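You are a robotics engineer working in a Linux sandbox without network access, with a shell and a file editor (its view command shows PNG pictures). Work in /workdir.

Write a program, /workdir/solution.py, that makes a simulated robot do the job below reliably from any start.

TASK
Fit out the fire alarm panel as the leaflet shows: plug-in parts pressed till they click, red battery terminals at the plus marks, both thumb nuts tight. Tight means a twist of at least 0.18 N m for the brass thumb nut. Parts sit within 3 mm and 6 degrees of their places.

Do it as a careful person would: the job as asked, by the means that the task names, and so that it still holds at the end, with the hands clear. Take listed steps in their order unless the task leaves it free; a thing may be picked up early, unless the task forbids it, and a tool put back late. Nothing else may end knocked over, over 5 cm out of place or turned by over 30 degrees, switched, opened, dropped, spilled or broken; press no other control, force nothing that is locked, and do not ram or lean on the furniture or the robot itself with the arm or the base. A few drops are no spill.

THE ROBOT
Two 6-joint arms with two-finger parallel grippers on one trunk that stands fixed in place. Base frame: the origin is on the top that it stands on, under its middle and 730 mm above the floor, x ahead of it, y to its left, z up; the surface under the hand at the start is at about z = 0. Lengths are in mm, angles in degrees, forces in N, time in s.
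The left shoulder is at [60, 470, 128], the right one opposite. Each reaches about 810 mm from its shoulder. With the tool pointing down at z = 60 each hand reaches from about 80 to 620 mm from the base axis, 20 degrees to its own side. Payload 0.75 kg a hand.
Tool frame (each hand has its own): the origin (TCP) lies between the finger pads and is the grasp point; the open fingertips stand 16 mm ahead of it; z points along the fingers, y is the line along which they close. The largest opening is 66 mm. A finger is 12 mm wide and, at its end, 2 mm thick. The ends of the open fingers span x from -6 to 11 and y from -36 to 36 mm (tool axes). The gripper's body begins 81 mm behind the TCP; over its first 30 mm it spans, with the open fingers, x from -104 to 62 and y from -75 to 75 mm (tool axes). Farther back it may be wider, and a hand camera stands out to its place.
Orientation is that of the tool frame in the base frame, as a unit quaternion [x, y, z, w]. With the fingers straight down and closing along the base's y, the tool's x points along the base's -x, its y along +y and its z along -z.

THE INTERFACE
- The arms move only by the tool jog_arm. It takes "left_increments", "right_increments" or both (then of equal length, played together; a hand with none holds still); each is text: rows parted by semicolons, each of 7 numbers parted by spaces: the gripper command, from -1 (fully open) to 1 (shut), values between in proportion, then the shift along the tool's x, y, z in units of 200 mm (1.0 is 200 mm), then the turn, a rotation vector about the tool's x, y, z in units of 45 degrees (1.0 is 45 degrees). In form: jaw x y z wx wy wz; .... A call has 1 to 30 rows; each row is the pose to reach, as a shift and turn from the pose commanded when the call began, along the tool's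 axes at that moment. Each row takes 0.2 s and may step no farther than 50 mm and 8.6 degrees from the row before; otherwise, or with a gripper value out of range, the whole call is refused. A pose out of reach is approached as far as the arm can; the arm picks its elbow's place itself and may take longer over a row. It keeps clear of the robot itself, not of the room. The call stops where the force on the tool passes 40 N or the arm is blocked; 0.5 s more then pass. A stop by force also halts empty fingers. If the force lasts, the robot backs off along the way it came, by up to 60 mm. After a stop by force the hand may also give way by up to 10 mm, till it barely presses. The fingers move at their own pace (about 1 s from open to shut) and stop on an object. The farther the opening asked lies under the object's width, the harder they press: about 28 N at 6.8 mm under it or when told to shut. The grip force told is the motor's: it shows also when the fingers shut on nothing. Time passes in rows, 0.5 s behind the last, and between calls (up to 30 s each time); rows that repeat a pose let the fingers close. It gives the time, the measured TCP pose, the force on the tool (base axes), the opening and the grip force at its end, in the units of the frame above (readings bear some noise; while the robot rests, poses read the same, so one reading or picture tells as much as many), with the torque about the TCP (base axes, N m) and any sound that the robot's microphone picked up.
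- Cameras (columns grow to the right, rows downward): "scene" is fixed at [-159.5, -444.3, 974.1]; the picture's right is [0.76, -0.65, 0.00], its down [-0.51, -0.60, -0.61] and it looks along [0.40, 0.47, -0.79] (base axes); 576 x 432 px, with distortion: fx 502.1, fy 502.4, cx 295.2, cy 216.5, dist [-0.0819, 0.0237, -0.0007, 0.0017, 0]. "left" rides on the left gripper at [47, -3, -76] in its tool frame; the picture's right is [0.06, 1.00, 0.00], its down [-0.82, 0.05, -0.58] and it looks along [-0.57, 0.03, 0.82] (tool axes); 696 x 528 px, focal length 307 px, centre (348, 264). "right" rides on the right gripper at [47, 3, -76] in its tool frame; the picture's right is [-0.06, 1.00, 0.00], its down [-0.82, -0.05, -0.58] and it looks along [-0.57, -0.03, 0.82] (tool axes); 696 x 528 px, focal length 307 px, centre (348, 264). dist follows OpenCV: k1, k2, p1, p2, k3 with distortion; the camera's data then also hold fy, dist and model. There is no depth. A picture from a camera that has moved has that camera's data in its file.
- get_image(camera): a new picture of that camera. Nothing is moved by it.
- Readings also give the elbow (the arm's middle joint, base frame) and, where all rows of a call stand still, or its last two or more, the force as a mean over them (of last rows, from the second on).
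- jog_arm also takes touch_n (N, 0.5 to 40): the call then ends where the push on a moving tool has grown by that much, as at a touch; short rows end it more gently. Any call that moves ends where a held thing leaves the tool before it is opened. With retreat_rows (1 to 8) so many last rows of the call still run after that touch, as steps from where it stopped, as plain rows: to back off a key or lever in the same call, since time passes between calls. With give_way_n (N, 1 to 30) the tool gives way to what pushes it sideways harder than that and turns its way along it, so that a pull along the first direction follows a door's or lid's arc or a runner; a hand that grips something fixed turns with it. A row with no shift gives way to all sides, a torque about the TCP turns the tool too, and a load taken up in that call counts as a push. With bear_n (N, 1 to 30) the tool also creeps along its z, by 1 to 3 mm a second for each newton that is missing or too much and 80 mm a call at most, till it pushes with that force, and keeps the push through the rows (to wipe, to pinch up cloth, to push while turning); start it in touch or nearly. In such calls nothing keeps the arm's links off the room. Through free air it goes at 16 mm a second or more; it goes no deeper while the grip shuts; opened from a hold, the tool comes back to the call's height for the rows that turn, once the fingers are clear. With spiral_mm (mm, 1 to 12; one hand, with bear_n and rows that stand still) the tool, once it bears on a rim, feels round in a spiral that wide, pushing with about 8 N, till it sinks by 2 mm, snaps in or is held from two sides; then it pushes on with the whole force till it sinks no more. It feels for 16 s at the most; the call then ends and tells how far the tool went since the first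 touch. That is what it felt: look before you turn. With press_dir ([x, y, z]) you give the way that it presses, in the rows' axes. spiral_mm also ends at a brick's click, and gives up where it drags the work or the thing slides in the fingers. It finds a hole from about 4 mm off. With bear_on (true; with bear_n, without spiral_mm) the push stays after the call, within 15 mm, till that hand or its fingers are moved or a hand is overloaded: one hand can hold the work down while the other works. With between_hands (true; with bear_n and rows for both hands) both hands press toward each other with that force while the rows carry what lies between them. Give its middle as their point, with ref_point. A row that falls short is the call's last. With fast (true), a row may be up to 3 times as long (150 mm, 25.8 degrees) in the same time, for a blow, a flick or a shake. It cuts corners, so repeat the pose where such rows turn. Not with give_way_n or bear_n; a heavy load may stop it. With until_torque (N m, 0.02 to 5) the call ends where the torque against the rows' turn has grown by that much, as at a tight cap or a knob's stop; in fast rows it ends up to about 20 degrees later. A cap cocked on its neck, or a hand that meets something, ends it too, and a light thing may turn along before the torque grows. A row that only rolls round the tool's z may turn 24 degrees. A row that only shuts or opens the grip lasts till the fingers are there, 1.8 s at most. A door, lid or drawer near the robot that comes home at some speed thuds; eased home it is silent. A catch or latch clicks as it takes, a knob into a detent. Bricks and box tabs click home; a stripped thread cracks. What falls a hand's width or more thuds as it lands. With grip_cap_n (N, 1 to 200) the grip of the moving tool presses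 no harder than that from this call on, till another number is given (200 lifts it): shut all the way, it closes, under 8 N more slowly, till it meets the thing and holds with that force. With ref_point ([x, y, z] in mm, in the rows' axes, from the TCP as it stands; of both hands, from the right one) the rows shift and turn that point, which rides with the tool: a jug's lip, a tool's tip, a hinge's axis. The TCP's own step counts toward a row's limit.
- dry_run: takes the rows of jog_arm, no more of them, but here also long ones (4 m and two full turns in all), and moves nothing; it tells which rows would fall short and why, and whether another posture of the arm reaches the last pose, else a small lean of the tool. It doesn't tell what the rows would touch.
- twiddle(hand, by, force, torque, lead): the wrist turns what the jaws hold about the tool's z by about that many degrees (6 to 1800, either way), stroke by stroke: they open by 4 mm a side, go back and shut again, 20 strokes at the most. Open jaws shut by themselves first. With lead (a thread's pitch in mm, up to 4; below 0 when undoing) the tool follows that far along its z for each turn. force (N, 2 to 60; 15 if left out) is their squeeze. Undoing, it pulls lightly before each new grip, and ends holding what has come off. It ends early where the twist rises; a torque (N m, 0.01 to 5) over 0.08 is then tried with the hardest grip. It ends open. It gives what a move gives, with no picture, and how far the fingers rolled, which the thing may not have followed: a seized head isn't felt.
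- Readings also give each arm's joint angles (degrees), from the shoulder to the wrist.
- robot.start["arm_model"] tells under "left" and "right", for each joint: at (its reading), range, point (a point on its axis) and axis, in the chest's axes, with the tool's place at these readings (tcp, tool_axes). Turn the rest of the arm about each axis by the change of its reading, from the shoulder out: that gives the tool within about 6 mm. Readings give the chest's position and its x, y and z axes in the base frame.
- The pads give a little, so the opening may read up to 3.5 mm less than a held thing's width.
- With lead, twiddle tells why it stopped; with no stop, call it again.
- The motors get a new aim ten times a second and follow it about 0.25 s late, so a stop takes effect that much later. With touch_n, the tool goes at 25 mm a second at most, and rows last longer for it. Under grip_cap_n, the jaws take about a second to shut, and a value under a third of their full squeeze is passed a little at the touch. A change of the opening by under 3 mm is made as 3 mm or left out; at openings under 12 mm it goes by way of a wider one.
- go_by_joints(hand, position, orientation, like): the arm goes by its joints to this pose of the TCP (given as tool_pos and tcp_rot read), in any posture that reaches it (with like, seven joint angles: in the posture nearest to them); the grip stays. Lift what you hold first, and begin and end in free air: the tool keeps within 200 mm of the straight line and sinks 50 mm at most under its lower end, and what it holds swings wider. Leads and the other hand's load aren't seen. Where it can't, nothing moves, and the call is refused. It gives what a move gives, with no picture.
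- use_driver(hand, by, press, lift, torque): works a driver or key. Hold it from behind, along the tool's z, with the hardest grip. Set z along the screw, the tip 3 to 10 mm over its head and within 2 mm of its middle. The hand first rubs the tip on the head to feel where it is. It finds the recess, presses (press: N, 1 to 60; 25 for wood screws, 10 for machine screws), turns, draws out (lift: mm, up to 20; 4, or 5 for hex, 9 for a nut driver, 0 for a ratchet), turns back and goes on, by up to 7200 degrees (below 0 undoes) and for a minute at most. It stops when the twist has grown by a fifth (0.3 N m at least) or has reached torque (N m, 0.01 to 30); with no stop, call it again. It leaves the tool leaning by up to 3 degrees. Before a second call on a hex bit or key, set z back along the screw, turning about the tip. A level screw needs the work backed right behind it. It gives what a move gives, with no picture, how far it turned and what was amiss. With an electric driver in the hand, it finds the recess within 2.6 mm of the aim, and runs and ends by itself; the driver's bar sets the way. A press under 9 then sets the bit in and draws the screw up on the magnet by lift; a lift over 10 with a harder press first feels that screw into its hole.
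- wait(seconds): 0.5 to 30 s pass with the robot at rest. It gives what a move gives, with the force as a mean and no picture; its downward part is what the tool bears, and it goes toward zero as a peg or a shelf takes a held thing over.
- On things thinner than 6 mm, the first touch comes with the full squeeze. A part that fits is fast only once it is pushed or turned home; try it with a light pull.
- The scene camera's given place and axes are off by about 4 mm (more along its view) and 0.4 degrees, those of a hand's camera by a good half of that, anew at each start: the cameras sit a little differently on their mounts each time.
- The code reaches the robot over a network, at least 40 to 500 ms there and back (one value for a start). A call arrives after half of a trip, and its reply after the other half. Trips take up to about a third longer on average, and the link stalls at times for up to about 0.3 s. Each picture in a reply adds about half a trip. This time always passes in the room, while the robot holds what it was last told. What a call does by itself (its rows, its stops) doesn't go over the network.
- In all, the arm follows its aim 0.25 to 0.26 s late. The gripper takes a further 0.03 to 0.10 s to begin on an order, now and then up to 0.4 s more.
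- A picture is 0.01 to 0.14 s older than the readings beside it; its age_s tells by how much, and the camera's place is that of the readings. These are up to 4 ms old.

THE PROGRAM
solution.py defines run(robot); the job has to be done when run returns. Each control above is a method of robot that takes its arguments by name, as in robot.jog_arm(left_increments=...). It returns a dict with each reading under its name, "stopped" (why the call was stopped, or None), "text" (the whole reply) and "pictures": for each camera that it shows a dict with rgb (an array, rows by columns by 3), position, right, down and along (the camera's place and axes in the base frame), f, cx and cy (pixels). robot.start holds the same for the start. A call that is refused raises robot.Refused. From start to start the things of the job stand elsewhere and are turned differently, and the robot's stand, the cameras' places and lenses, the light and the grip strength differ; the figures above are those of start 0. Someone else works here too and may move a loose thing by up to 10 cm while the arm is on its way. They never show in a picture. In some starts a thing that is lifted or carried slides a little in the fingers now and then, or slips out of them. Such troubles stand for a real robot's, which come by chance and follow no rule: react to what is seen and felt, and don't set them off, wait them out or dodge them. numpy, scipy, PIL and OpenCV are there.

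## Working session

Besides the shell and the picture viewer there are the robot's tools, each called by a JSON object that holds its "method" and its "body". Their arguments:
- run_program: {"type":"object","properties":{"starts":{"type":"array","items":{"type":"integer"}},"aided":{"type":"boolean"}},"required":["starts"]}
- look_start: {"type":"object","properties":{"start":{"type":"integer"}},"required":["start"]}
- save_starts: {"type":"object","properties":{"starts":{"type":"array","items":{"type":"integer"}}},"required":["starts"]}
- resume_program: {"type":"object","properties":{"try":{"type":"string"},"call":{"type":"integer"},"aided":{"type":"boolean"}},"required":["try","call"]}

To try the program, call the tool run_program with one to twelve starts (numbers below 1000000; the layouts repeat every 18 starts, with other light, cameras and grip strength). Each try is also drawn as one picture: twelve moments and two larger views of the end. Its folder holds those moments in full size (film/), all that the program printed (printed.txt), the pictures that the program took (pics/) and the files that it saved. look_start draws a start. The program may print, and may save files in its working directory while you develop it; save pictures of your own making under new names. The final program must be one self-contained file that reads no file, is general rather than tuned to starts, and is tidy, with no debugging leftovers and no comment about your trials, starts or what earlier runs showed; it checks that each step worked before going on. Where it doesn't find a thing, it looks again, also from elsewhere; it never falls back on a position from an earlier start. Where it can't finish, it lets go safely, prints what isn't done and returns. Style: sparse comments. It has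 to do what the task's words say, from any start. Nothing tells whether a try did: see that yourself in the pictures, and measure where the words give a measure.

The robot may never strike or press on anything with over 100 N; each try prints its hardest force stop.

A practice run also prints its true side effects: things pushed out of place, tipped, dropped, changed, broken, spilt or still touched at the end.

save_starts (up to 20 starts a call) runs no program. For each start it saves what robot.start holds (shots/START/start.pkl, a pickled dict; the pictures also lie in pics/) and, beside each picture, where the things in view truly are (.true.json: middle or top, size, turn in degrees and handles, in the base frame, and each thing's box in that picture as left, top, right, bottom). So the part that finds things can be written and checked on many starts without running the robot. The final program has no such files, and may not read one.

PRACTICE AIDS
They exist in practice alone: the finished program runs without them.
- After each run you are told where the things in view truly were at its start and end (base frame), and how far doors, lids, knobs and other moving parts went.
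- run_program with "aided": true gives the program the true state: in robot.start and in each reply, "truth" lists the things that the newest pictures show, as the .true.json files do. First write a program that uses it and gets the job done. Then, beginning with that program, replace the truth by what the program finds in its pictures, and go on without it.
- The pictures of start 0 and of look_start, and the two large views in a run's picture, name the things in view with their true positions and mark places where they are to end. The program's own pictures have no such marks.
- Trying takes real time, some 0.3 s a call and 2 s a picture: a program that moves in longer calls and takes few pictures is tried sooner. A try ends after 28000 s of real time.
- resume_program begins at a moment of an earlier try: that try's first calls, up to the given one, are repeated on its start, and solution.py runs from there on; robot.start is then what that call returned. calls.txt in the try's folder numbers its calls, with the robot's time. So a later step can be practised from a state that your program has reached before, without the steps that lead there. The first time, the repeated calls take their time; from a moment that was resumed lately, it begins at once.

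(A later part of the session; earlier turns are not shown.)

{"method": "run_program", "body": {"starts": [1800,1803,1805,1806,1809,1814]}}

```text
start 1800: the program ran to its end; ended at 676 s after 248 calls; force stops 0; side effects: none; picture: runs/015_start1800/film.png
truly, at the start (base frame, mm): standby battery middle [426.0, -213.0, 29.0], turned -86.0 degrees; standby battery middle [438.0, -320.0, 29.0], turned 113.0 degrees; red clamp bar middle [335.0, -273.0, 5.0], turned -78.0 degrees; red zone module middle [250.0, 251.0, 9.0], turned -86.0 degrees; green terminal plug middle [123.0, 151.0, 8.0], turned -147.0 degrees; yellow zone module middle [202.0, 421.0, 9.0], turned 10.0 degrees; green terminal plug middle [225.0, 95.0, 8.0], turned 14.0 degrees; green zone module middle [424.0, 292.0, 9.0], turned 109.0 degrees; green terminal plug middle [182.0, 168.0, 8.0], turned 94.0 degrees; blue zone module middle [361.0, 490.0, 9.0], turned 147.0 degrees; green terminal plug middle [201.0, 49.0, 8.0], turned -13.0 degrees; purple fuse middle [553.0, 421.0, 6.0], turned 35.0 degrees; orange fuse middle [492.0, 272.0, 6.0], turned -148.0 degrees; brown fuse middle [333.0, 308.0, 6.0], turned 118.0 degrees; white relay middle [288.0, 320.0, 11.0], turned 90.0 degrees; white relay middle [582.0, 315.0, 11.0], turned -14.0 degrees
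truly, at the end (base frame, mm): standby battery middle [391.0, -29.0, 33.0], turned -90.0 degrees; standby battery middle [389.0, -76.0, 33.0], turned -90.0 degrees; red clamp bar middle [389.0, -52.0, 61.0], turned -90.0 degrees; red zone module middle [250.0, 251.0, 9.0], turned -86.0 degrees; green terminal plug middle [123.0, 151.0, 8.0], turned -147.0 degrees; yellow zone module middle [202.0, 421.0, 9.0], turned 10.0 degrees; green terminal plug middle [259.0, 149.0, 8.0], turned 17.0 degrees; green zone module middle [424.0, 292.0, 9.0], turned 109.0 degrees; green terminal plug middle [182.0, 168.0, 8.0], turned 94.0 degrees; blue zone module middle [361.0, 490.0, 9.0], turned 147.0 degrees; green terminal plug middle [187.0, -15.0, 11.0], turned -76.0 degrees; purple fuse middle [553.0, 421.0, 6.0], turned 35.0 degrees; orange fuse middle [492.0, 272.0, 6.0], turned -148.0 degrees; brown fuse middle [333.0, 308.0, 6.0], turned 118.0 degrees; white relay middle [288.0, 320.0, 11.0], turned 90.0 degrees; white relay middle [582.0, 315.0, 11.0], turned -14.0 degrees
Stopped because the right arm was stopped in row 30 (right hand): the arm was blocked; the commanded pose is now the measured one. Not done: fit the thumb nut; fit the thumb nut; tighten the thumb nuts.
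the right arm was stopped in row 22 (right hand): the arm was blocked; the commanded pose is now the measured one
time 676

start 1803: the program ran to its end; ended at 623 s after 295 calls; force stops 0; side effects: none; picture: runs/015_start1803/film.png
truly, at the start (base frame, mm): standby battery middle [406.0, -231.0, 29.0], turned -134.0 degrees; standby battery middle [536.0, -284.0, 29.0], turned -154.0 degrees; red clamp bar middle [214.0, -263.0, 5.0], turned -86.0 degrees; red zone module middle [399.0, 232.0, 9.0], turned -146.0 degrees; green terminal plug middle [129.0, 190.0, 8.0], turned -15.0 degrees; yellow zone module middle [484.0, 273.0, 9.0], turned -149.0 degrees; green terminal plug middle [219.0, 29.0, 8.0], turned 145.0 degrees; green zone module middle [397.0, 449.0, 9.0], turned 161.0 degrees; green terminal plug middle [263.0, 31.0, 8.0], turned -146.0 degrees; blue zone module middle [211.0, 232.0, 9.0], turned -65.0 degrees; green terminal plug middle [203.0, -79.0, 8.0], turned -95.0 degrees; purple fuse middle [574.0, 344.0, 6.0], turned 37.0 degrees; orange fuse middle [462.0, 347.0, 6.0], turned 132.0 degrees; brown fuse middle [296.0, 363.0, 6.0], turned -61.0 degrees; white relay middle [318.0, 293.0, 11.0], turned -165.0 degrees; white relay middle [205.0, 315.0, 11.0], turned -84.0 degrees
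truly, at the end (base frame, mm): standby battery middle [389.0, -81.0, 33.0], turned -90.0 degrees; standby battery middle [391.0, -125.0, 32.0], turned -89.0 degrees; red clamp bar middle [391.0, -102.0, 61.0], turned -90.0 degrees; red zone module middle [399.0, 232.0, 9.0], turned -146.0 degrees; green terminal plug middle [129.0, 190.0, 8.0], turned -15.0 degrees; yellow zone module middle [484.0, 273.0, 9.0], turned -149.0 degrees; green terminal plug middle [219.0, 29.0, 8.0], turned 145.0 degrees; green zone module middle [397.0, 449.0, 9.0], turned 161.0 degrees; green terminal plug middle [263.0, 31.0, 8.0], turned -146.0 degrees; blue zone module middle [211.0, 232.0, 9.0], turned -65.0 degrees; green terminal plug middle [203.0, -79.0, 8.0], turned -95.0 degrees; purple fuse middle [574.0, 344.0, 6.0], turned 37.0 degrees; orange fuse middle [462.0, 347.0, 6.0], turned 132.0 degrees; brown fuse middle [296.0, 363.0, 6.0], turned -61.0 degrees; white relay middle [318.0, 293.0, 11.0], turned -165.0 degrees; white relay middle [205.0, 315.0, 11.0], turned -84.0 degrees
Thumb nut tightened with 0.33 N m.
Thumb nut tightened with 0.27 N m.
Thumb nut tightened with 0.29 N m.
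The panel is fitted out.
time 624

start 1805: the program ran to its end; ended at 578 s after 283 calls; force stops 0; side effects: none; picture: runs/015_start1805/film.png
truly, at the start (base frame, mm): standby battery middle [393.0, -219.0, 29.0], turned -88.0 degrees; standby battery middle [373.0, -315.0, 29.0], turned 141.0 degrees; red clamp bar middle [562.0, -330.0, 5.0], turned 8.0 degrees; red zone module middle [185.0, 348.0, 9.0], turned -83.0 degrees; green terminal plug middle [259.0, 132.0, 8.0], turned -9.0 degrees; yellow zone module middle [410.0, 258.0, 9.0], turned 172.0 degrees; green terminal plug middle [210.0, 104.0, 8.0], turned -8.0 degrees; green zone module middle [294.0, 255.0, 9.0], turned -93.0 degrees; green terminal plug middle [245.0, -122.0, 8.0], turned -14.0 degrees; blue zone module middle [98.0, 94.0, 9.0], turned 99.0 degrees; green terminal plug middle [173.0, -4.0, 8.0], turned 140.0 degrees; purple fuse middle [381.0, 384.0, 6.0], turned 37.0 degrees; orange fuse middle [103.0, 252.0, 6.0], turned 107.0 degrees; brown fuse middle [517.0, 258.0, 6.0], turned -146.0 degrees; white relay middle [457.0, 333.0, 11.0], turned -103.0 degrees; white relay middle [513.0, -75.0, 11.0], turned 98.0 degrees
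truly, at the end (base frame, mm): standby battery middle [391.0, -79.0, 33.0], turned -90.0 degrees; standby battery middle [390.0, -125.0, 32.0], turned -89.0 degrees; red clamp bar middle [390.0, -103.0, 61.0], turned 90.0 degrees; red zone module middle [185.0, 348.0, 9.0], turned -83.0 degrees; green terminal plug middle [259.0, 132.0, 8.0], turned -9.0 degrees; yellow zone module middle [410.0, 258.0, 9.0], turned 172.0 degrees; green terminal plug middle [210.0, 104.0, 8.0], turned -8.0 degrees; green zone module middle [294.0, 255.0, 9.0], turned -93.0 degrees; green terminal plug middle [245.0, -122.0, 8.0], turned -14.0 degrees; blue zone module middle [98.0, 94.0, 9.0], turned 99.0 degrees; purple fuse middle [381.0, 384.0, 6.0], turned 37.0 degrees; orange fuse middle [103.0, 252.0, 6.0], turned 107.0 degrees; brown fuse middle [517.0, 258.0, 6.0], turned -146.0 degrees; white relay middle [457.0, 333.0, 11.0], turned -103.0 degrees; white relay middle [513.0, -75.0, 11.0], turned 98.0 degrees; black buzzer middle [290.0, 350.0, 11.0], turned 132.0 degrees
Thumb nut tightened with 0.30 N m.
Thumb nut tightened with 0.32 N m.
Thumb nut tightened with 0.33 N m.
The panel is fitted out.
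time 578

start 1806: the program ran to its end; ended at 522 s after 281 calls; force stops 0; side effects: none; picture: runs/015_start1806/film.png
truly, at the start (base frame, mm): standby battery middle [371.0, -93.0, 29.0], turned -78.0 degrees; standby battery middle [357.0, -200.0, 29.0], turned 146.0 degrees; red clamp bar middle [97.0, -137.0, 5.0], turned -53.0 degrees; red zone module middle [440.0, 444.0, 9.0], turned 146.0 degrees; green terminal plug middle [83.0, 136.0, 8.0], turned -95.0 degrees; yellow zone module middle [330.0, 413.0, 9.0], turned -147.0 degrees; green terminal plug middle [205.0, 244.0, 8.0], turned 50.0 degrees; green zone module middle [489.0, 455.0, 9.0], turned -177.0 degrees; green terminal plug middle [175.0, 43.0, 8.0], turned -44.0 degrees; blue zone module middle [57.0, 312.0, 9.0], turned -18.0 degrees; green terminal plug middle [137.0, 93.0, 8.0], turned 165.0 degrees; purple fuse middle [242.0, 519.0, 6.0], turned -106.0 degrees; orange fuse middle [248.0, 383.0, 6.0], turned -177.0 degrees; brown fuse middle [155.0, 359.0, 6.0], turned 41.0 degrees; white relay middle [306.0, 570.0, 11.0], turned 113.0 degrees; white relay middle [254.0, 439.0, 11.0], turned 134.0 degrees
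truly, at the end (base frame, mm): standby battery middle [341.0, 71.0, 33.0], turned -90.0 degrees; standby battery middle [339.0, 25.0, 33.0], turned -90.0 degrees; red clamp bar middle [39.0, -129.0, 5.0], turned -40.0 degrees; red zone module middle [440.0, 444.0, 9.0], turned 146.0 degrees; green terminal plug middle [83.0, 136.0, 8.0], turned -95.0 degrees; yellow zone module middle [330.0, 413.0, 9.0], turned -147.0 degrees; green terminal plug middle [205.0, 244.0, 8.0], turned 50.0 degrees; green zone module middle [489.0, 455.0, 9.0], turned -177.0 degrees; green terminal plug middle [175.0, 43.0, 8.0], turned -44.0 degrees; blue zone module middle [57.0, 312.0, 9.0], turned -18.0 degrees; green terminal plug middle [137.0, 93.0, 8.0], turned 165.0 degrees; purple fuse middle [242.0, 519.0, 6.0], turned -106.0 degrees; orange fuse middle [248.0, 383.0, 6.0], turned -177.0 degrees; brown fuse middle [155.0, 359.0, 6.0], turned 41.0 degrees; white relay middle [306.0, 570.0, 11.0], turned 113.0 degrees; white relay middle [254.0, 439.0, 11.0], turned 134.0 degrees
Stopped because the clamp bar could not be fitted. Not done: fit the clamp bar; fit the thumb nut; fit the thumb nut; tighten the thumb nuts.
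time 522

start 1809: the program ran to its end; ended at 653 s after 356 calls; force stops 0; side effects: none; picture: runs/015_start1809/film.png
truly, at the start (base frame, mm): standby battery middle [305.0, -285.0, 29.0], turned -176.0 degrees; standby battery middle [469.0, -235.0, 29.0], turned -30.0 degrees; red clamp bar middle [196.0, -290.0, 5.0], turned -25.0 degrees; red zone module middle [262.0, 354.0, 9.0], turned -41.0 degrees; green terminal plug middle [227.0, 95.0, 8.0], turned -128.0 degrees; yellow zone module middle [617.0, 412.0, 9.0], turned 136.0 degrees; green terminal plug middle [258.0, -16.0, 8.0], turned -131.0 degrees; green zone module middle [258.0, 210.0, 9.0], turned -103.0 degrees; green terminal plug middle [228.0, -89.0, 8.0], turned -171.0 degrees; blue zone module middle [62.0, 204.0, 9.0], turned -138.0 degrees; green terminal plug middle [176.0, 37.0, 8.0], turned 26.0 degrees; purple fuse middle [436.0, 196.0, 6.0], turned 93.0 degrees; orange fuse middle [473.0, 451.0, 6.0], turned -90.0 degrees; brown fuse middle [152.0, 82.0, 6.0], turned 14.0 degrees; white relay middle [112.0, 131.0, 11.0], turned -93.0 degrees; white relay middle [450.0, 248.0, 11.0], turned -142.0 degrees
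truly, at the end (base frame, mm): standby battery middle [391.0, -124.0, 33.0], turned -90.0 degrees; standby battery middle [390.0, -80.0, 33.0], turned -90.0 degrees; red clamp bar middle [391.0, -102.0, 61.0], turned 90.0 degrees; red zone module middle [262.0, 354.0, 9.0], turned -41.0 degrees; green terminal plug middle [227.0, 95.0, 8.0], turned -128.0 degrees; yellow zone module middle [617.0, 412.0, 9.0], turned 136.0 degrees; green terminal plug middle [258.0, -16.0, 8.0], turned -131.0 degrees; green zone module middle [258.0, 210.0, 9.0], turned -103.0 degrees; green terminal plug middle [228.0, -89.0, 8.0], turned -171.0 degrees; blue zone module middle [62.0, 204.0, 9.0], turned -138.0 degrees; green terminal plug middle [176.0, 37.0, 8.0], turned 26.0 degrees; purple fuse middle [436.0, 196.0, 6.0], turned 93.0 degrees; orange fuse middle [473.0, 451.0, 6.0], turned -90.0 degrees; brown fuse middle [152.0, 82.0, 6.0], turned 14.0 degrees; white relay middle [112.0, 131.0, 11.0], turned -93.0 degrees; white relay middle [450.0, 248.0, 11.0], turned -142.0 degrees
Thumb nut tightened with 0.25 N m.
Thumb nut tightened with 0.29 N m.
Thumb nut tightened with 0.27 N m.
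Thumb nut tightened with 0.28 N m.
The panel is fitted out.
time 653

start 1814: the program ran to its end; ended at 424 s after 157 calls; force stops 0; side effects: none; picture: runs/015_start1814/film.png
truly, at the start (base frame, mm): standby battery middle [473.0, -205.0, 29.0], turned -40.0 degrees; standby battery middle [491.0, -342.0, 29.0], turned -120.0 degrees; red clamp bar middle [316.0, -273.0, 5.0], turned -57.0 degrees; red zone module middle [385.0, 251.0, 9.0], turned -94.0 degrees; green terminal plug middle [128.0, 238.0, 8.0], turned -22.0 degrees; yellow zone module middle [337.0, 328.0, 9.0], turned 105.0 degrees; green terminal plug middle [243.0, 97.0, 8.0], turned 24.0 degrees; green zone module middle [566.0, 414.0, 9.0], turned -43.0 degrees; green terminal plug middle [108.0, -11.0, 8.0], turned -87.0 degrees; blue zone module middle [490.0, 224.0, 9.0], turned -77.0 degrees; green terminal plug middle [173.0, 50.0, 8.0], turned 24.0 degrees; purple fuse middle [290.0, 429.0, 6.0], turned 173.0 degrees; orange fuse middle [147.0, 110.0, 6.0], turned 1.0 degrees; brown fuse middle [250.0, 147.0, 6.0], turned -83.0 degrees; white relay middle [81.0, 331.0, 11.0], turned 99.0 degrees; white relay middle [569.0, 265.0, 11.0], turned -4.0 degrees
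truly, at the end (base frame, mm): standby battery middle [391.0, -79.0, 33.0], turned -90.0 degrees; standby battery middle [391.0, -125.0, 33.0], turned -90.0 degrees; red clamp bar middle [390.0, -102.0, 61.0], turned -90.0 degrees; red zone module middle [385.0, 251.0, 9.0], turned -94.0 degrees; green terminal plug middle [128.0, 238.0, 8.0], turned -22.0 degrees; yellow zone module middle [337.0, 328.0, 9.0], turned 105.0 degrees; green terminal plug middle [243.0, 97.0, 8.0], turned 24.0 degrees; green zone module middle [566.0, 414.0, 9.0], turned -43.0 degrees; green terminal plug middle [108.0, -11.0, 8.0], turned -87.0 degrees; green terminal plug middle [173.0, 50.0, 8.0], turned 24.0 degrees; purple fuse middle [290.0, 429.0, 6.0], turned 173.0 degrees; orange fuse middle [147.0, 110.0, 6.0], turned 1.0 degrees; brown fuse middle [250.0, 147.0, 6.0], turned -83.0 degrees; clear fuse cover middle [135.0, -144.0, 15.0], turned -55.0 degrees; brass thumb nut middle [390.0, -50.0, 77.0], turned -36.0 degrees; brass thumb nut middle [28.0, -84.0, 9.0], turned 175.0 degrees
Stopped because there is no clear way for the right arm. Not done: fit the thumb nut; tighten the thumb nuts.
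time 424
```

```bash
cd /workdir; for s in 1803 1809; do echo == $s; awk '/PLAN thumb/{n++} n>=1' runs/015_start$s/log.txt | grep -v "settle\|way 0\|rolled back" | sed 's/stopped in row.*torque.*/TORQUE/; s/  */ /g' | cut -c1-150 | head -120; done
```

```text
== 1803
266/106 PLAN thumb nut right cost 0.0 26.0 40.0 [-155.54 -140.65 9. ] (0, 0, 1) -> [ 0. -50. 65.8] True [ 64. 14. 113. -3. 50. 7.] [ 53. 38. 60. -3. 7
270/108 hover 28 0.78 [-0.84 2.35 -1.5 -0.08 -0. 0.24]
270/108 missed thumb nut [-121.63 -199.3 9. ] [0 0 0 0]
274/109 at grip [-0.13 -0.58 -0.75 -0.47 0.03 0.4 ] [0.39 0.61 0.9 ]
275/110 gap 24.4 26.0
283/113 in hand 29 0.59 [-0.35 1.48 -0.37 -0.05 -0.56 -0.01] 0.74
283/113 panel 29 right 0.78 1143 doubt 0.9 tool [-0.33 -3.41 2.76 1.3 -0.54 -0.15]
286/115 above [-0.9 0.8 9.56 -0.17 0.23 -0.03] [0.4 0.21 1.7 ]
289/116 bears [ 0.12 0.36 5.66 -0.08 0.21 -0.17] [-2.86 -2.74 2.4 ] 
295/118 STROKE 317.0 0.88 0.017 [ 1.56 -1.91 -2.38] 24.2 [1.87 2.03 7.5 ] None
297/120 pull 0.12646720698552372 [-2.66 -3.14 -8.4 ]
298/121 pull -0.002630317042843444 [3.04 3.94 1.5 ]
300/122 pull 0.14121310588714664 [ -2.55 -3.74 -14.4 ]
310/128 regrip [-1.29 0.62 2.09] [ 2. -0.66 2.67] 24.7 [1.45 3.32 2.9 ] 0.016 9.5
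314/129 STROKE 326.0 1.79 0.046 [ 1.94 -0.77 2.84] 25.0 [-2.57 -2.14 -1.5 ] None
323/134 regrip [-0.11 -0.13 2.13] [ 1.36 -1.38 2.18] 25.2 [-0.8 0.19 -0.5 ] 0.029 9.9
327/135 STROKE 325.6 2.69 0.046 [ 1.64 -1.56 2.4 ] 25.0 [1.86 2.83 1.1 ] None
338/142 regrip [-0.39 1.03 3.13] [ 2.27 -0.21 2.07] 25.5 [-1.1 0.08 -0.2 ] -0.074 9.3
342/143 STROKE 325.0 3.59 0.016 [ 1.74 -0.56 1.52] 25.5 [-1.86 -3.03 -0.1 ] None
348/146 regrip [0.82 1.51 1.61] [ 2.83 -0.05 2. ] 25.5 [-0.2 -0. 0.3] -0.033 9.8
352/147 STROKE 325.3 4.50 -0.014 [1.94 0.13 2.1 ] 25.5 [1.54 4.22 5. ] None
353/149 in hand 30 0.69 [ 1.21 -0.25 -0.23 -0.28 -0.76 0.07] 0.91
353/149 panel 30 right 0.82 883 doubt 0.8 tool [-0.28 -4.79 2.73 1.64 -0.3 -0.19]
353/149 NUTSEEN 1.1282026462350174 4.496963847225913
356/151 PLAN thumb nut right cost 0.0 26.0 40.0 [-121.63 -199.3 9. ] (0, 0, 1) -> [ 0. -155. 65.8] True [ 55. 9. 121. -3. 47. 14.] [ 45. 21. 87. -3. 6
363/153 hover 31 None None
363/153 missed thumb nut [-127. -257.81 9. ] [0.52 0.97 1. 0.03]
363/153 TROUBLE the thumb nut is not where it was
369/154 PLAN thumb nut right cost 0.0 26.0 40.0 [-127. -257.81 9. ] (0, 0, 1) -> [ 0. -155. 65.8] True [ 49. 2. 131. -3. 45. 14.] [ 45. 21. 87. -3. 68
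372/156 hover 32 0.80 [-1.02 2.24 -1.94 0.01 -0.04 -0.06]
377/157 at grip [-1.07 0.06 -0.37 -0.07 -0.01 0.09] [0.19 0.9 1.2 ]
378/158 gap 24.4 26.0
386/161 in hand 33 0.59 [-0.29 1.55 -0.21 0.19 0.17 -0.14] 0.74
386/161 panel 33 right 0.64 791 doubt 0.9 tool [-2.08 -2.06 2.78 0.87 -1.12 -0.41]
389/163 above [-0.85 0.35 12.1 -0.25 0.22 0.05] [-0.28 -1.7 -0.2 ]
391/164 bears [-0.78 0.38 5.98 -0.18 0.18 0.01] [-0.49 -0.91 0.8 ] 
397/166 STROKE 295.8 0.82 0.009 [ 1.41 -2.67 -1.54] 24.4 [-0.21 0.4 6.3 ] None
399/168 pull 0.15691029211495788 [-0.89 -0.51 -5.3 ]
400/169 pull 0.22284625462233976 [-1.38 -1.52 -8. ]
401/170 pull 0.12217595790775704 [ -0.38 -1.21 -10.6 ]
408/173 regrip [ 1.29 -0.52 -1.32] [ 1.95 -1.55 -1.25] 25.2 [-2.59 -0.84 1.8 ] -0.034 10.1
412/174 STROKE 325.1 1.72 0.035 [ 1.76 -1.36 -0.54] 25.2 [-2.07 -1.83 -0.5 ] None
422/180 regrip [ 0.52 -1.27 -1.27] [ 2.03 -1.44 -0.77] 25.5 [-1.38 -1.62 0. ] 0.006 10.1
426/181 STROKE 324.9 2.63 -0.015 [ 1.67 -1.37 -1.03] 25.5 [-3.37 -2.45 0.9 ] None
436/187 regrip [ 0.47 -0.93 0.46] [ 1.69 -1.63 1.08] 25.5 [0.09 0.8 0.2 ] -0.009 9.6
439/188 STROKE 325.4 3.53 0.037 [ 1.61 -1.8 1.26] 25.5 [1.2 0.02 0.4 ] None
446/191 regrip [-0.48 -0.34 0.43] [ 0.79 -2.07 0.27] 25.2 [-0.1 0.1 0.1] -0.015 9.5
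450/192 STROKE 325.3 4.43 -0.022 [ 0.98 -3.18 0.79] 25.0 [1.17 2.32 0.1 ] None
459/197 regrip [-0.71 0.57 -1.57] [ 1.15 -1.99 -1.86] 25.0 [-0.59 -0.61 -0.6 ] 0.065 9.5
462/198 STROKE 325.5 5.34 -0.011 [ 1.5 -2.01 -1.05] 25.0 [0.1 0.3 0.7] None
469/201 regrip [-0.69 -0.37 -1.31] [ 0.81 -2.25 -1.35] 25.2 [1.26 2.52 0.1 ] 0.033 10.0
473/202 STROKE 304.2 6.18 -0.113 [ 1.74 -6.57 -1.87] 24.7 [ 1.65 3.32 -0.5 ] TORQUE
481/207 regrip [ 0.57 -0.11 -0.07] [ 2.71 -1.05 0.82] 25.0 [-1.19 -0.62 -0.6 ] 0.047 9.3
482/208 STROKE 3.8 6.19 -0.038 [ 2.88 -1.22 0.84] 25.2 [-2.18 -1.53 4.3 ] TORQUE
483/210 in hand 34 0.68 [ 0.74 -0.8 1.25 -0.03 0.95 0.05] 0.84
483/210 panel 34 right 0.66 735 doubt 0.8 tool [-1.96 -2.12 3.43 0.7 -0.73 -0.29]
483/210 NUTSEEN 0.36173405741429576 6.194052246879527
496/218 regrip [ 0.31 -0.63 -0.58] [-0.33 0.02 -2.92] 24.4 [-2.35 -3.33 -0.7 ] 0.006 33.0
502/219 STROKE 144.6 4.90 0.023 [ 3.77 -0.57 -2.3 ] 24.2 [-7.08 -8.5 -0.6 ] None
508/223 regrip [ 0.77 -1.18 0.94] [ 0.62 -0.37 0.8 ] 24.2 [-0.19 -0.5 0.1 ] 0.030 33.4
514/224 STROKE 144.8 5.30 0.069 [ 2.84 -0.54 1.34] 24.2 [-3.63 -4.75 0.7 ] None
518/226 regrip [0.08 0.13 0.2 ] [-0.07 -0.25 0.07] 24.7 [ 0.6 -0.09 -1. ] 0.009 32.8
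527/227 STROKE 142.7 5.70 0.131 [ 3.58 -0.15 0.42] 24.7 [-3.73 -5.15 -0.1 ] None
530/229 regrip [-0.36 -0.84 -0.26] [-0.01 -0.22 -0.6 ] 25.0 [-1.75 -3.33 0.1 ] -0.041 32.9
535/230 STROKE 48.3 5.83 -0.141 [ 1.29 0.77 -0.5 ] 25.0 [-0.1 0.2 3.4] TORQUE
537/232 STROKE 1.0 5.83 0.145 [ 1.27 0.8 -0.51] 25.0 [-1.96 -2.83 -5. ] None
538/233 STROKE 2.4 5.84 0.107 [ 1.15 0.72 -0.39] 25.0 [-2.25 -3.23 -6.2 ] None
540/234 STROKE 2.7 5.85 0.120 [ 1.3 0.75 -0.33] 25.0 [0.49 0.81 1.9 ] None
541/235 STROKE 2.6 5.86 0.034 [ 1.42 1.04 -0.36] 24.7 [-2.64 -3.94 -6.8 ] None
542/236 STROKE 2.3 5.86 0.124 [ 1.52 1.13 -0.3 ] 24.7 [-3.84 -4.56 1.3 ] None
543/237 STROKE 2.4 5.87 0.136 [ 1.48 1.61 -0.43] 24.7 [ 0.11 -0.7 1.9 ] None
544/238 STROKE 2.7 5.88 0.138 [ 1.68 1.6 -0.43] 24.4 [-2.84 -3.94 -1.7 ] None
545/239 STROKE 2.2 5.88 0.113 [ 1.69 1.54 -0.54] 24.4 [-2.96 -2.64 -1.8 ] None
547/240 STROKE 2.4 5.89 0.148 [ 1.87 1.31 -0.39] 24.4 [-1.3 -0.12 -2. ] None
548/241 STROKE 2.5 5.90 0.130 [ 1.92 1.17 -0.46] 24.4 [-1.28 -1.12 -2.9 ] None
549/242 STROKE 2.7 5.90 0.151 [ 2.1 0.92 -0.47] 24.2 [-1.37 -1.92 -2. ] None
550/243 STROKE 2.4 5.91 0.147 [ 1.97 0.85 -0.48] 24.2 [-0. 0.2 3.2] None
551/244 STROKE 2.6 5.92 0.125 [ 2.03 0.9 -0.42] 24.2 [-1.87 -2.03 -0.7 ] None
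552/245 STROKE 2.5 5.92 0.159 [ 2.17 0.92 -0.38] 24.2 [-2.07 -2.03 -4. ] None
554/246 STROKE 2.4 5.93 0.150 [ 2.11 0.64 -0.47] 24.2 [0.8 0.11 1.1 ] None
555/247 STROKE 2.5 5.94 0.174 [ 2.22 0.62 -0.51] 24.2 [0.88 1.31 2. ] None
556/248 STROKE 2.3 5.94 0.159 [ 2.3 0.69 -0.53] 24.2 [-1.76 -2.53 -7. ] None
557/249 STROKE 2.6 5.95 0.206 [ 2.3 0.55 -0.59] 24.2 [-0.98 -1.51 -2. ] None
559/250 STROKE 2.4 5.96 0.151 [ 2.39 0.62 -0.53] 24.2 [-0.55 -3.41 -6.3 ] None
560/251 STROKE 2.4 5.96 0.150 [ 2.36 0.51 -0.52] 24.2 [-0.11 0.8 0.7 ] None
561/252 STROKE 2.6 5.97 0.200 [ 2.5 0.54 -0.49] 24.2 [0.49 0.91 1.9 ] None
562/253 STROKE 2.7 5.98 0.191 [ 2.45 0.45 -0.59] 24.2 [-2.05 -3.73 -5.2 ] None
563/254 STROKE 2.3 5.99 0.161 [ 2.69 0.38 -0.33] 24.2 [-1.26 -3.12 -6.6 ] None
564/255 STROKE 2.4 5.99 0.171 [ 2.8 0.24 -0.24] 24.2 [-0.59 -0.81 -1.5 ] None
566/256 STROKE 2.8 6.00 0.158 [ 2.83 0.13 -0.37] 24.2 [-2.06 -2.63 -3.5 ] None
567/257 STROKE 2.2 6.01 0.182 [ 2.95 0.19 -0.32] 24.2 [ 1.29 0.82 -0.8 ] None
568/258 STROKE 2.5 6.01 0.211 [ 2.96 0.27 -0.34] 24.2 [ 0.11 -0.5 -0.7 ] None
569/259 STROKE 2.6 6.02 0.210 [ 2.95 -0.06 -0.53] 24.2 [-2.55 -3.54 -7.8 ] None
570/260 STROKE 2.2 6.03 0.167 [ 2.95 -0.06 -0.23] 24.2 [-1.57 -1.82 -1.7 ] None
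572/261 STROKE 2.6 6.03 0.180 [ 3.08 -0.05 -0.39] 24.2 [-0.9 -0.01 -3.1 ] None
573/262 STROKE 2.6 6.04 0.177 [ 3.1 -0.06 -0.39] 24.2 [-1.18 -1.72 -1.8 ] None
574/263 STROKE 2.3 6.05 0.167 [ 3.03 -0.2 -0.31] 24.2 [1.57 2.42 3.6 ] None
575/264 STROKE 2.7 6.06 0.196 [ 3.11 -0.18 -0.33] 24.2 [1.29 1.02 0.3 ] None
576/265 STROKE 2.5 6.06 0.192 [ 2.99 -0.35 -0.3 ] 24.2 [-0.12 1.6 0.6 ] None
577/266 STROKE 1.6 6.07 0.285 [ 3.17 -0.35 -0.51] 24.2 [-2.47 -2.44 -5.5 ] None
579/267 STROKE 2.3 6.07 0.370 [ 2.83 -0.42 -0.41] 24.4 [1.17 1.82 0.5 ] None
593/275 regrip [-0.02 -0.48 0.78] [-0.81 -0.49 0.93] 24.2 [ 1.77 2.23 -0.1 ] 0.019 32.7
594/276 STROKE 2.6 6.20 -0.238 [-0.75 -0.23 0.9 ] 24.4 [1.49 0.82 0.1 ] TORQUE
596/278 STROKE 0.0 6.20 0.118 [-0.91 -0.31 0.97] 24.2 [-2.57 -2.34 -0.3 ] None
597/279 STROKE 1.6 6.21 0.247 [-0.73 -0.18 0.94] 24.2 [-2.06 -2.63 0.3 ] None
598/280 STROKE 2.5 6.21 0.298 [-0.79 -0.16 0.77] 24.4 [-3.86 -3.06 0.7 ] None
610/289 regrip [1.49 1.35 3.1 ] [ 0.43 -0.26 3. ] 24.7 [3.63 4.75 0.7 ] -0.011 32.9
611/290 STROKE 9.1 6.10 -0.170 [ 0.71 -0.2 2.86] 24.2 [0.39 0.61 1.6 ] TORQUE
613/292 STROKE 0.4 6.10 0.194 [ 0.82 -0.2 2.94] 24.2 [-0.78 -1.11 -0.2 ] None
614/293 STROKE 1.8 6.10 0.241 [ 0.9 -0.31 2.89] 24.2 [1.59 0.92 0.1 ] None
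615/294 STROKE 2.1 6.11 0.338 [ 0.83 -0.17 2.94] 24.4 [1.87 2.03 1.6 ] None
== 1809
224/91 PLAN thumb nut right cost 0.1 26.0 40.0 [-263.06 -21.03 9. ] (0, 0, 1) -> [ 0. -50. 65.8] True [82. 28. 91. -0. 60. 52.] [ 52. 39. 58. -0. 81. 
229/93 hover 25 0.76 [-1.26 -0.31 -1.3 -0.07 -0.06 -0.68]
233/95 at grip [-0.93 -0.91 -0.94 -0.48 -0.05 0.34] [0.29 0.4 1.4 ]
234/96 gap 24.7 26.0
242/100 in hand 26 0.67 [-0.06 0.04 -0.02 -0.05 0.58 0. ] 0.90
242/100 panel 26 right 0.74 1047 doubt 0.8 tool [ 0.69 -0.08 -0.05 0.12 0.1 -0.2 ]
246/102 above [ 2.23 0.79 11.54 0.37 0.05 -0.08] [-0.41 0.39 -0.3 ]
248/103 bears [ 2.49 0.9 8.58 0.55 -0.05 -0. ] [ 0.01 -0.9 3.5 ] 
256/104 TEXT ['the right tool went since the first touch: [-3.0, -0.5, -3.3]', 'stopped in row 3 (right hand): it sank and bears again, or is held fro
256/104 SPIRAL [-0.59 -0.12 5.28 -0.73 0.41 -0.2 ] [1.76 2.72 4.8 ] 
262/106 STROKE 290.0 0.81 0.021 [ 0.01 1.66 -2.55] 24.5 [-5.68 -9.67 6.2 ] None
264/108 pull 0.16772719541887682 [ -3.04 -4.84 -11.6 ]
266/109 pull -0.001738011858947175 [ 0.29 0.8 -4.3 ]
266/110 pull 0.07021586005149061 [ 1.18 1.72 -4.8 ]
276/116 regrip [-0.8 0.64 -2.46] [-0.18 0.23 -2.99] 25.1 [-0.49 -0.81 0.7 ] 0.000 9.9
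280/117 STROKE 326.0 1.71 0.003 [-0.3 0.21 -2.43] 24.9 [0.1 0.1 1.1] None
288/122 regrip [ 0.96 0.53 -0.26] [ 0.25 0.54 -0.56] 25.3 [-0.19 -0.6 0.1 ] 0.060 9.9
292/123 STROKE 326.1 2.62 0.040 [-0.37 0.35 -0.18] 25.1 [ 0.3 -0.2 -0.9] None
298/126 regrip [-1.19 0.99 0.2 ] [-0.22 0.34 0.26] 25.5 [2.98 1.64 1.7 ] -0.000 10.6
302/127 STROKE 324.8 3.52 0.041 [-0.39 0.31 0.78] 25.5 [ 1.56 2.82 -0.1 ] None
308/130 regrip [-0.96 -0.16 -0.32] [-1.31 -0.64 -0.99] 25.5 [-0.3 0.3 -0.1] 0.001 10.3
312/131 STROKE 325.4 4.42 0.021 [-0.02 1.16 0.19] 25.1 [-2.15 -3.93 -0.9 ] None
313/133 in hand 27 0.69 [-0.95 0.39 -0.29 0.12 0.39 -0.06] 0.93
313/133 panel 27 right 0.80 757 doubt 0.7 tool [0.58 0.65 0.17 0. 0.14 0.02]
313/133 NUTSEEN 1.5059792862668075 4.4232949649094495
316/135 PLAN thumb nut right cost 0.0 26.0 40.0 [-267.57 -170.14 9. ] (0, 0, 1) -> [ 0. -155. 65.8] True [ 79. 5. 127. -0. 47. 12.] [ 44. 22. 86. -0. 
325/138 hover 28 0.79 [ 0.71 0.74 -1.06 -0.05 -0.05 0.53]
327/139 at grip [-0.71 -0.2 -0.31 0.25 0.01 -0.1 ] [-1.01 0.69 0.4 ]
328/140 gap 24.9 26.0
335/143 in hand 29 0.61 [ 0.08 -0.07 0.3 0.1 0.38 -0. ] 0.89
335/143 panel 29 right 0.61 663 doubt 0.8 tool [-0.28 -0.84 -0.12 0.36 -0.29 -0.15]
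338/145 above [-0.06 0.46 11.86 0.06 0.01 -0.07] [ 0.5 -0.29 1.1 ]
340/146 bears [-0.17 -0.53 4.84 -0.11 0.09 -0.15] [-2.86 -3.24 5.2 ] 
346/148 STROKE 298.6 0.83 0.009 [ 0.09 0.48 -1.84] 24.3 [-1.46 -2.72 4.9 ] None
348/150 pull -0.2964169448116536 [-0.21 0.4 -3.1 ]
349/151 pull -0.06164229453199255 [-0.86 -3.31 -6.1 ]
350/152 pull -0.06164229453199255 [-0.2 0.1 -7.5]
359/157 regrip [0.89 0.49 0.82] [1.37 1.23 0.72] 25.1 [-2.09 -0.53 -0.5 ] 0.040 10.3
362/158 STROKE 325.8 1.73 0.038 [0.45 1.21 0.86] 24.9 [-2.07 -2.13 -0.7 ] None
372/164 regrip [ 0.39 -0.97 -0.91] [-0.04 0.35 -1.24] 25.3 [-0.08 -1.7 0. ] -0.008 10.4
376/165 STROKE 325.3 2.64 0.018 [-0.15 0.41 -0.85] 25.3 [-0.38 -1.31 0.1 ] None
382/168 regrip [-0.03 0.13 -0.97] [-0.12 0.44 -0.91] 25.5 [-1.1 0.29 1.1 ] -0.002 10.1
386/169 STROKE 324.9 3.54 0.028 [-0.04 0.09 -0.62] 25.5 [ 0.8 -0.19 0.4 ] None
392/172 regrip [-0.41 0.47 -1.1 ] [-0.15 0.06 -1.03] 25.5 [ 0.39 0.51 -0.4 ] -0.033 10.7
396/173 STROKE 325.2 4.44 0.048 [-0.11 0.16 -0.55] 25.5 [ 0.81 -0.79 -0.5 ] None
404/178 regrip [-0.88 -0.14 0.05] [-0.67 -0.07 0.45] 25.5 [ 1.18 1.62 -0.1 ] -0.060 10.0
408/179 STROKE 326.1 5.35 0.008 [-0.43 -0.2 0.8 ] 25.3 [-1.3 -0.32 0.3 ] None
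414/182 regrip [0.26 0.03 0.45] [-0.13 0.11 0.52] 24.9 [0.98 1.31 1.1 ] 0.019 10.1
418/183 STROKE 310.5 6.21 -0.150 [-0.53 -0.73 0.78] 25.1 [0.79 0.71 0.4 ] TORQUE
424/186 regrip [-0.4 -0.16 0.71] [-0.53 0.05 0.49] 25.6 [1.79 1.02 1.4 ] -0.007 9.8
426/187 STROKE 51.8 6.36 -0.059 [-2.86 1.56 0.08] 25.1 [1.78 1.72 0.7 ] TORQUE
427/189 in hand 30 0.70 [-0.91 0.3 1.57 0.22 -0.27 0.02] 0.89
427/189 panel 30 right 0.73 534 doubt 0.8 tool [-0.01 -0.02 0.16 -0.03 -0.16 -0.06]
427/189 NUTSEEN -0.2973441810065367 6.3563260854069465
438/197 regrip [0.81 0.1 1.8 ] [ 0.72 -0.21 0.88] 24.9 [-2.46 -3.33 -0.4 ] 0.029 27.2
445/198 STROKE 144.1 4.82 0.076 [-1.45 -0.17 1.18] 24.9 [-0.29 -0.5 0.3 ] None
448/200 regrip [-0.98 -0.25 -1. ] [-1.09 0.41 -0.78] 25.1 [-1.28 -1.52 1.8 ] -0.018 26.6
456/201 STROKE 143.3 5.22 0.120 [ 0.3 0.12 -0.38] 25.1 [-1.56 -2.92 -0.2 ] None
459/203 regrip [ 0.31 -0.36 -0.68] [-0.09 -0.08 -0.65] 25.1 [1.19 0.72 3.7 ] -0.028 27.7
467/204 STROKE 105.7 5.52 -0.117 [-0.66 -0.34 -0.52] 24.3 [0.69 0.51 1.8 ] TORQUE
468/206 STROKE 0.9 5.52 0.092 [-0.8 -0.41 -0.57] 24.3 [-0.6 0.29 0.2 ] None
470/207 STROKE 2.7 5.53 0.149 [-0.76 -0.41 -0.56] 24.3 [-0.69 -0.81 -1.1 ] None
471/208 STROKE 2.6 5.53 0.121 [-0.8 -0.35 -0.54] 24.3 [-0.4 0.29 -1.4 ] None
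472/209 STROKE 2.2 5.54 0.161 [-0.81 -0.29 -0.53] 24.3 [ 0.21 -0.4 -0.6 ] None
473/210 STROKE 2.8 5.55 0.130 [-0.81 -0.35 -0.57] 24.3 [-0.79 -1.01 -0.8 ] None
474/211 STROKE 2.4 5.55 0.105 [-0.8 -0.29 -0.56] 24.3 [-0.49 -1.01 -0.4 ] None
476/212 STROKE 2.8 5.56 0.107 [-0.75 -0.19 -0.48] 24.3 [-0.1 0.3 -1.1] None
477/213 STROKE 2.2 5.57 0.120 [-0.78 -0.25 -0.53] 24.3 [ 0.31 -0.8 -0.8 ] None
478/214 STROKE 2.6 5.57 0.131 [-0.76 -0.1 -0.44] 24.3 [-0.5 -0.31 -2.7 ] None
479/215 STROKE 2.4 5.58 0.159 [-0.83 -0.12 -0.5 ] 24.3 [ 0.2 -0.3 -1. ] None
480/216 STROKE 2.6 5.59 0.155 [-0.62 -0.02 -0.49] 24.3 [ 0.1 0. -0.7] None
481/217 STROKE 2.3 5.59 0.143 [-0.66 -0.08 -0.55] 24.3 [-0.98 -1.21 -0.7 ] None
482/218 STROKE 2.6 5.60 0.131 [-0.69 -0.03 -0.53] 24.3 [ 0.42 -1.29 0.6 ] None
484/219 STROKE 2.3 5.61 0.109 [-0.86 -0.09 -0.5 ] 24.3 [-0.39 -0.81 -0.8 ] None
485/220 STROKE 2.6 5.62 0.140 [-0.77 -0.14 -0.48] 24.3 [-0.38 -1.31 -1. ] None
486/221 STROKE 2.5 5.62 0.140 [-0.88 -0.15 -0.53] 24.3 [-1.28 -1.42 -1.3 ] None
487/222 STROKE 2.6 5.63 0.165 [-0.95 -0.06 -0.52] 24.3 [-0.59 -0.61 -0.2 ] None
488/223 STROKE 2.2 5.64 0.181 [-0.91 0.02 -0.53] 24.3 [-0.9 0.19 0.1 ] None
490/224 STROKE 2.6 5.64 0.148 [-0.78 0.05 -0.45] 24.3 [-0.9 -0.21 -0.1 ] None
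491/225 STROKE 2.5 5.65 0.152 [-0.79 0.09 -0.43] 24.3 [-0.98 -1.71 -0.7 ] None
492/226 STROKE 2.5 5.66 0.162 [-0.73 0.08 -0.41] 24.3 [-0.49 -1.01 -0.4 ] None
493/227 STROKE 2.5 5.66 0.142 [-0.77 0.13 -0.42] 24.3 [-0.09 -0.7 -0.8 ] None
494/228 STROKE 2.5 5.67 0.144 [-0.86 0.13 -0.46] 24.3 [-0.99 -1.11 -1.3 ] None
495/229 STROKE 2.5 5.68 0.131 [-0.82 0.13 -0.44] 24.3 [-1.29 -1.02 -2.2 ] None
497/230 STROKE 2.4 5.68 0.147 [-0.81 0.24 -0.37] 24.3 [-0.78 -1.21 -1.3 ] None
498/231 STROKE 2.5 5.69 0.148 [-0.89 0.18 -0.45] 24.3 [-1.58 -1.62 -1.8 ] None
499/232 STROKE 2.4 5.70 0.151 [-0.88 0.27 -0.57] 24.3 [-0.29 -0.9 -0.5 ] None
500/233 STROKE 2.5 5.71 0.133 [-0.91 0.32 -0.56] 24.3 [-0.59 -0.91 -1.3 ] None
501/234 STROKE 2.4 5.71 0.162 [-0.86 0.23 -0.59] 24.3 [-0.49 -0.81 0.8 ] None
503/235 STROKE 2.7 5.72 0.183 [-0.87 0.22 -0.54] 24.3 [-0.6 -0.21 -0.4 ] None
504/236 STROKE 2.5 5.73 0.190 [-0.81 0.31 -0.48] 24.3 [-3.44 -4.64 -3.1 ] None
505/237 STROKE 2.5 5.73 0.162 [-0.79 0.33 -0.46] 24.3 [-0.89 -1.01 -0.4 ] None
506/238 STROKE 2.6 5.74 0.182 [-0.87 0.42 -0.45] 24.3 [-0.6 -0.31 0.2 ] None
507/239 STROKE 2.4 5.75 0.160 [-0.8 0.45 -0.4 ] 24.3 [-0.49 -0.81 -2.5 ] None
508/240 STROKE 2.7 5.75 0.170 [-0.79 0.34 -0.48] 24.3 [-0.39 -0.91 -1.9 ] None
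510/241 STROKE 2.3 5.76 0.169 [-0.74 0.33 -0.46] 24.3 [-0.08 -1.2 -2.5 ] None
511/242 STROKE 2.4 5.77 0.179 [-0.63 0.32 -0.42] 24.3 [-0.48 -1.41 -3. ] None
512/243 STROKE 2.8 5.77 0.161 [-0.73 0.38 -0.42] 24.3 [-0.09 -0.9 -0.2 ] None
513/244 STROKE 2.2 5.78 0.151 [-0.83 0.32 -0.51] 24.3 [-0.98 -1.31 -2.2 ] None
519/248 regrip [-0.36 0.33 0.86] [-0.35 0.08 -0.89] 25.1 [-0.99 -0.41 0.3 ] 0.041 26.7
520/249 STROKE 3.7 5.79 -0.089 [-0.1 -0.01 -0.85] 24.9 [-1.07 -2.61 1.5 ] TORQUE
522/251 STROKE 0.7 5.79 0.218 [-0.09 0.09 -0.89] 24.9 [0.69 0.91 0.6 ] None
523/252 STROKE 2.5 5.80 0.228 [-0.02 0.01 -0.87] 24.9 [0.47 2.01 0.1 ] None
524/253 STROKE 2.5 5.81 0.188 [-0.16 -0.03 -0.96] 24.9 [ 0.99 1.11 -0.4 ] None
526/254 STROKE 2.5 5.81 0.188 [-0.19 -0.13 -0.93] 24.9 [0.48 1.31 0.4 ] None
527/255 STROKE 2.3 5.82 0.197 [-0.12 -0.11 -0.89] 24.9 [0.88 1.61 0.1 ] None
528/256 STROKE 2.5 5.83 0.188 [-0.22 -0.06 -0.91] 24.9 [0.58 1.21 0.3 ] None
529/257 STROKE 2.5 5.83 0.188 [-0.17 -0.04 -0.87] 24.9 [ 1.48 1.22 -0.2 ] None
530/258 STROKE 2.5 5.84 0.190 [-0.18 -0.15 -0.88] 24.9 [0.38 1.21 0.1 ] None
532/259 STROKE 2.5 5.85 0.188 [-0.21 -0.01 -0.99] 24.9 [ 0.28 1.3 -0.2 ] None
533/260 STROKE 2.5 5.86 0.191 [-0.14 -0.3 -0.74] 24.9 [3.03 5.54 4.7 ] None
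534/261 STROKE 2.5 5.86 0.219 [-0.01 -0.13 -0.94] 24.9 [-0.5 -0.21 0.4 ] None
535/262 STROKE 2.5 5.87 0.190 [-0.26 -0.19 -0.82] 24.9 [1.07 2.01 0.2 ] None
536/263 STROKE 2.4 5.88 0.228 [-0.16 -0.1 -0.8 ] 24.9 [ 0.87 2.61 -1. ] None
538/264 STROKE 2.8 5.88 0.258 [-0.18 -0.06 -0.86] 24.9 [ 1.17 2.32 -0.3 ] None
539/265 STROKE 2.3 5.89 0.228 [-0.19 -0.19 -0.89] 24.9 [0.49 1.11 0.3 ] None
540/266 STROKE 2.5 5.90 0.198 [-0.16 -0.07 -0.98] 24.9 [ 0.57 2.51 -0.3 ] None
541/267 STROKE 2.3 5.90 0.199 [-0.19 -0.2 -1.07] 24.9 [0.88 1.21 0.5 ] None
542/268 STROKE 2.9 5.91 0.210 [-0.17 -0.16 -0.83] 25.1 [1.95 4.03 4.4 ] None
543/269 STROKE 2.5 5.92 0.199 [-0.24 0.36 -0.81] 25.1 [0.88 1.71 0.1 ] None
```

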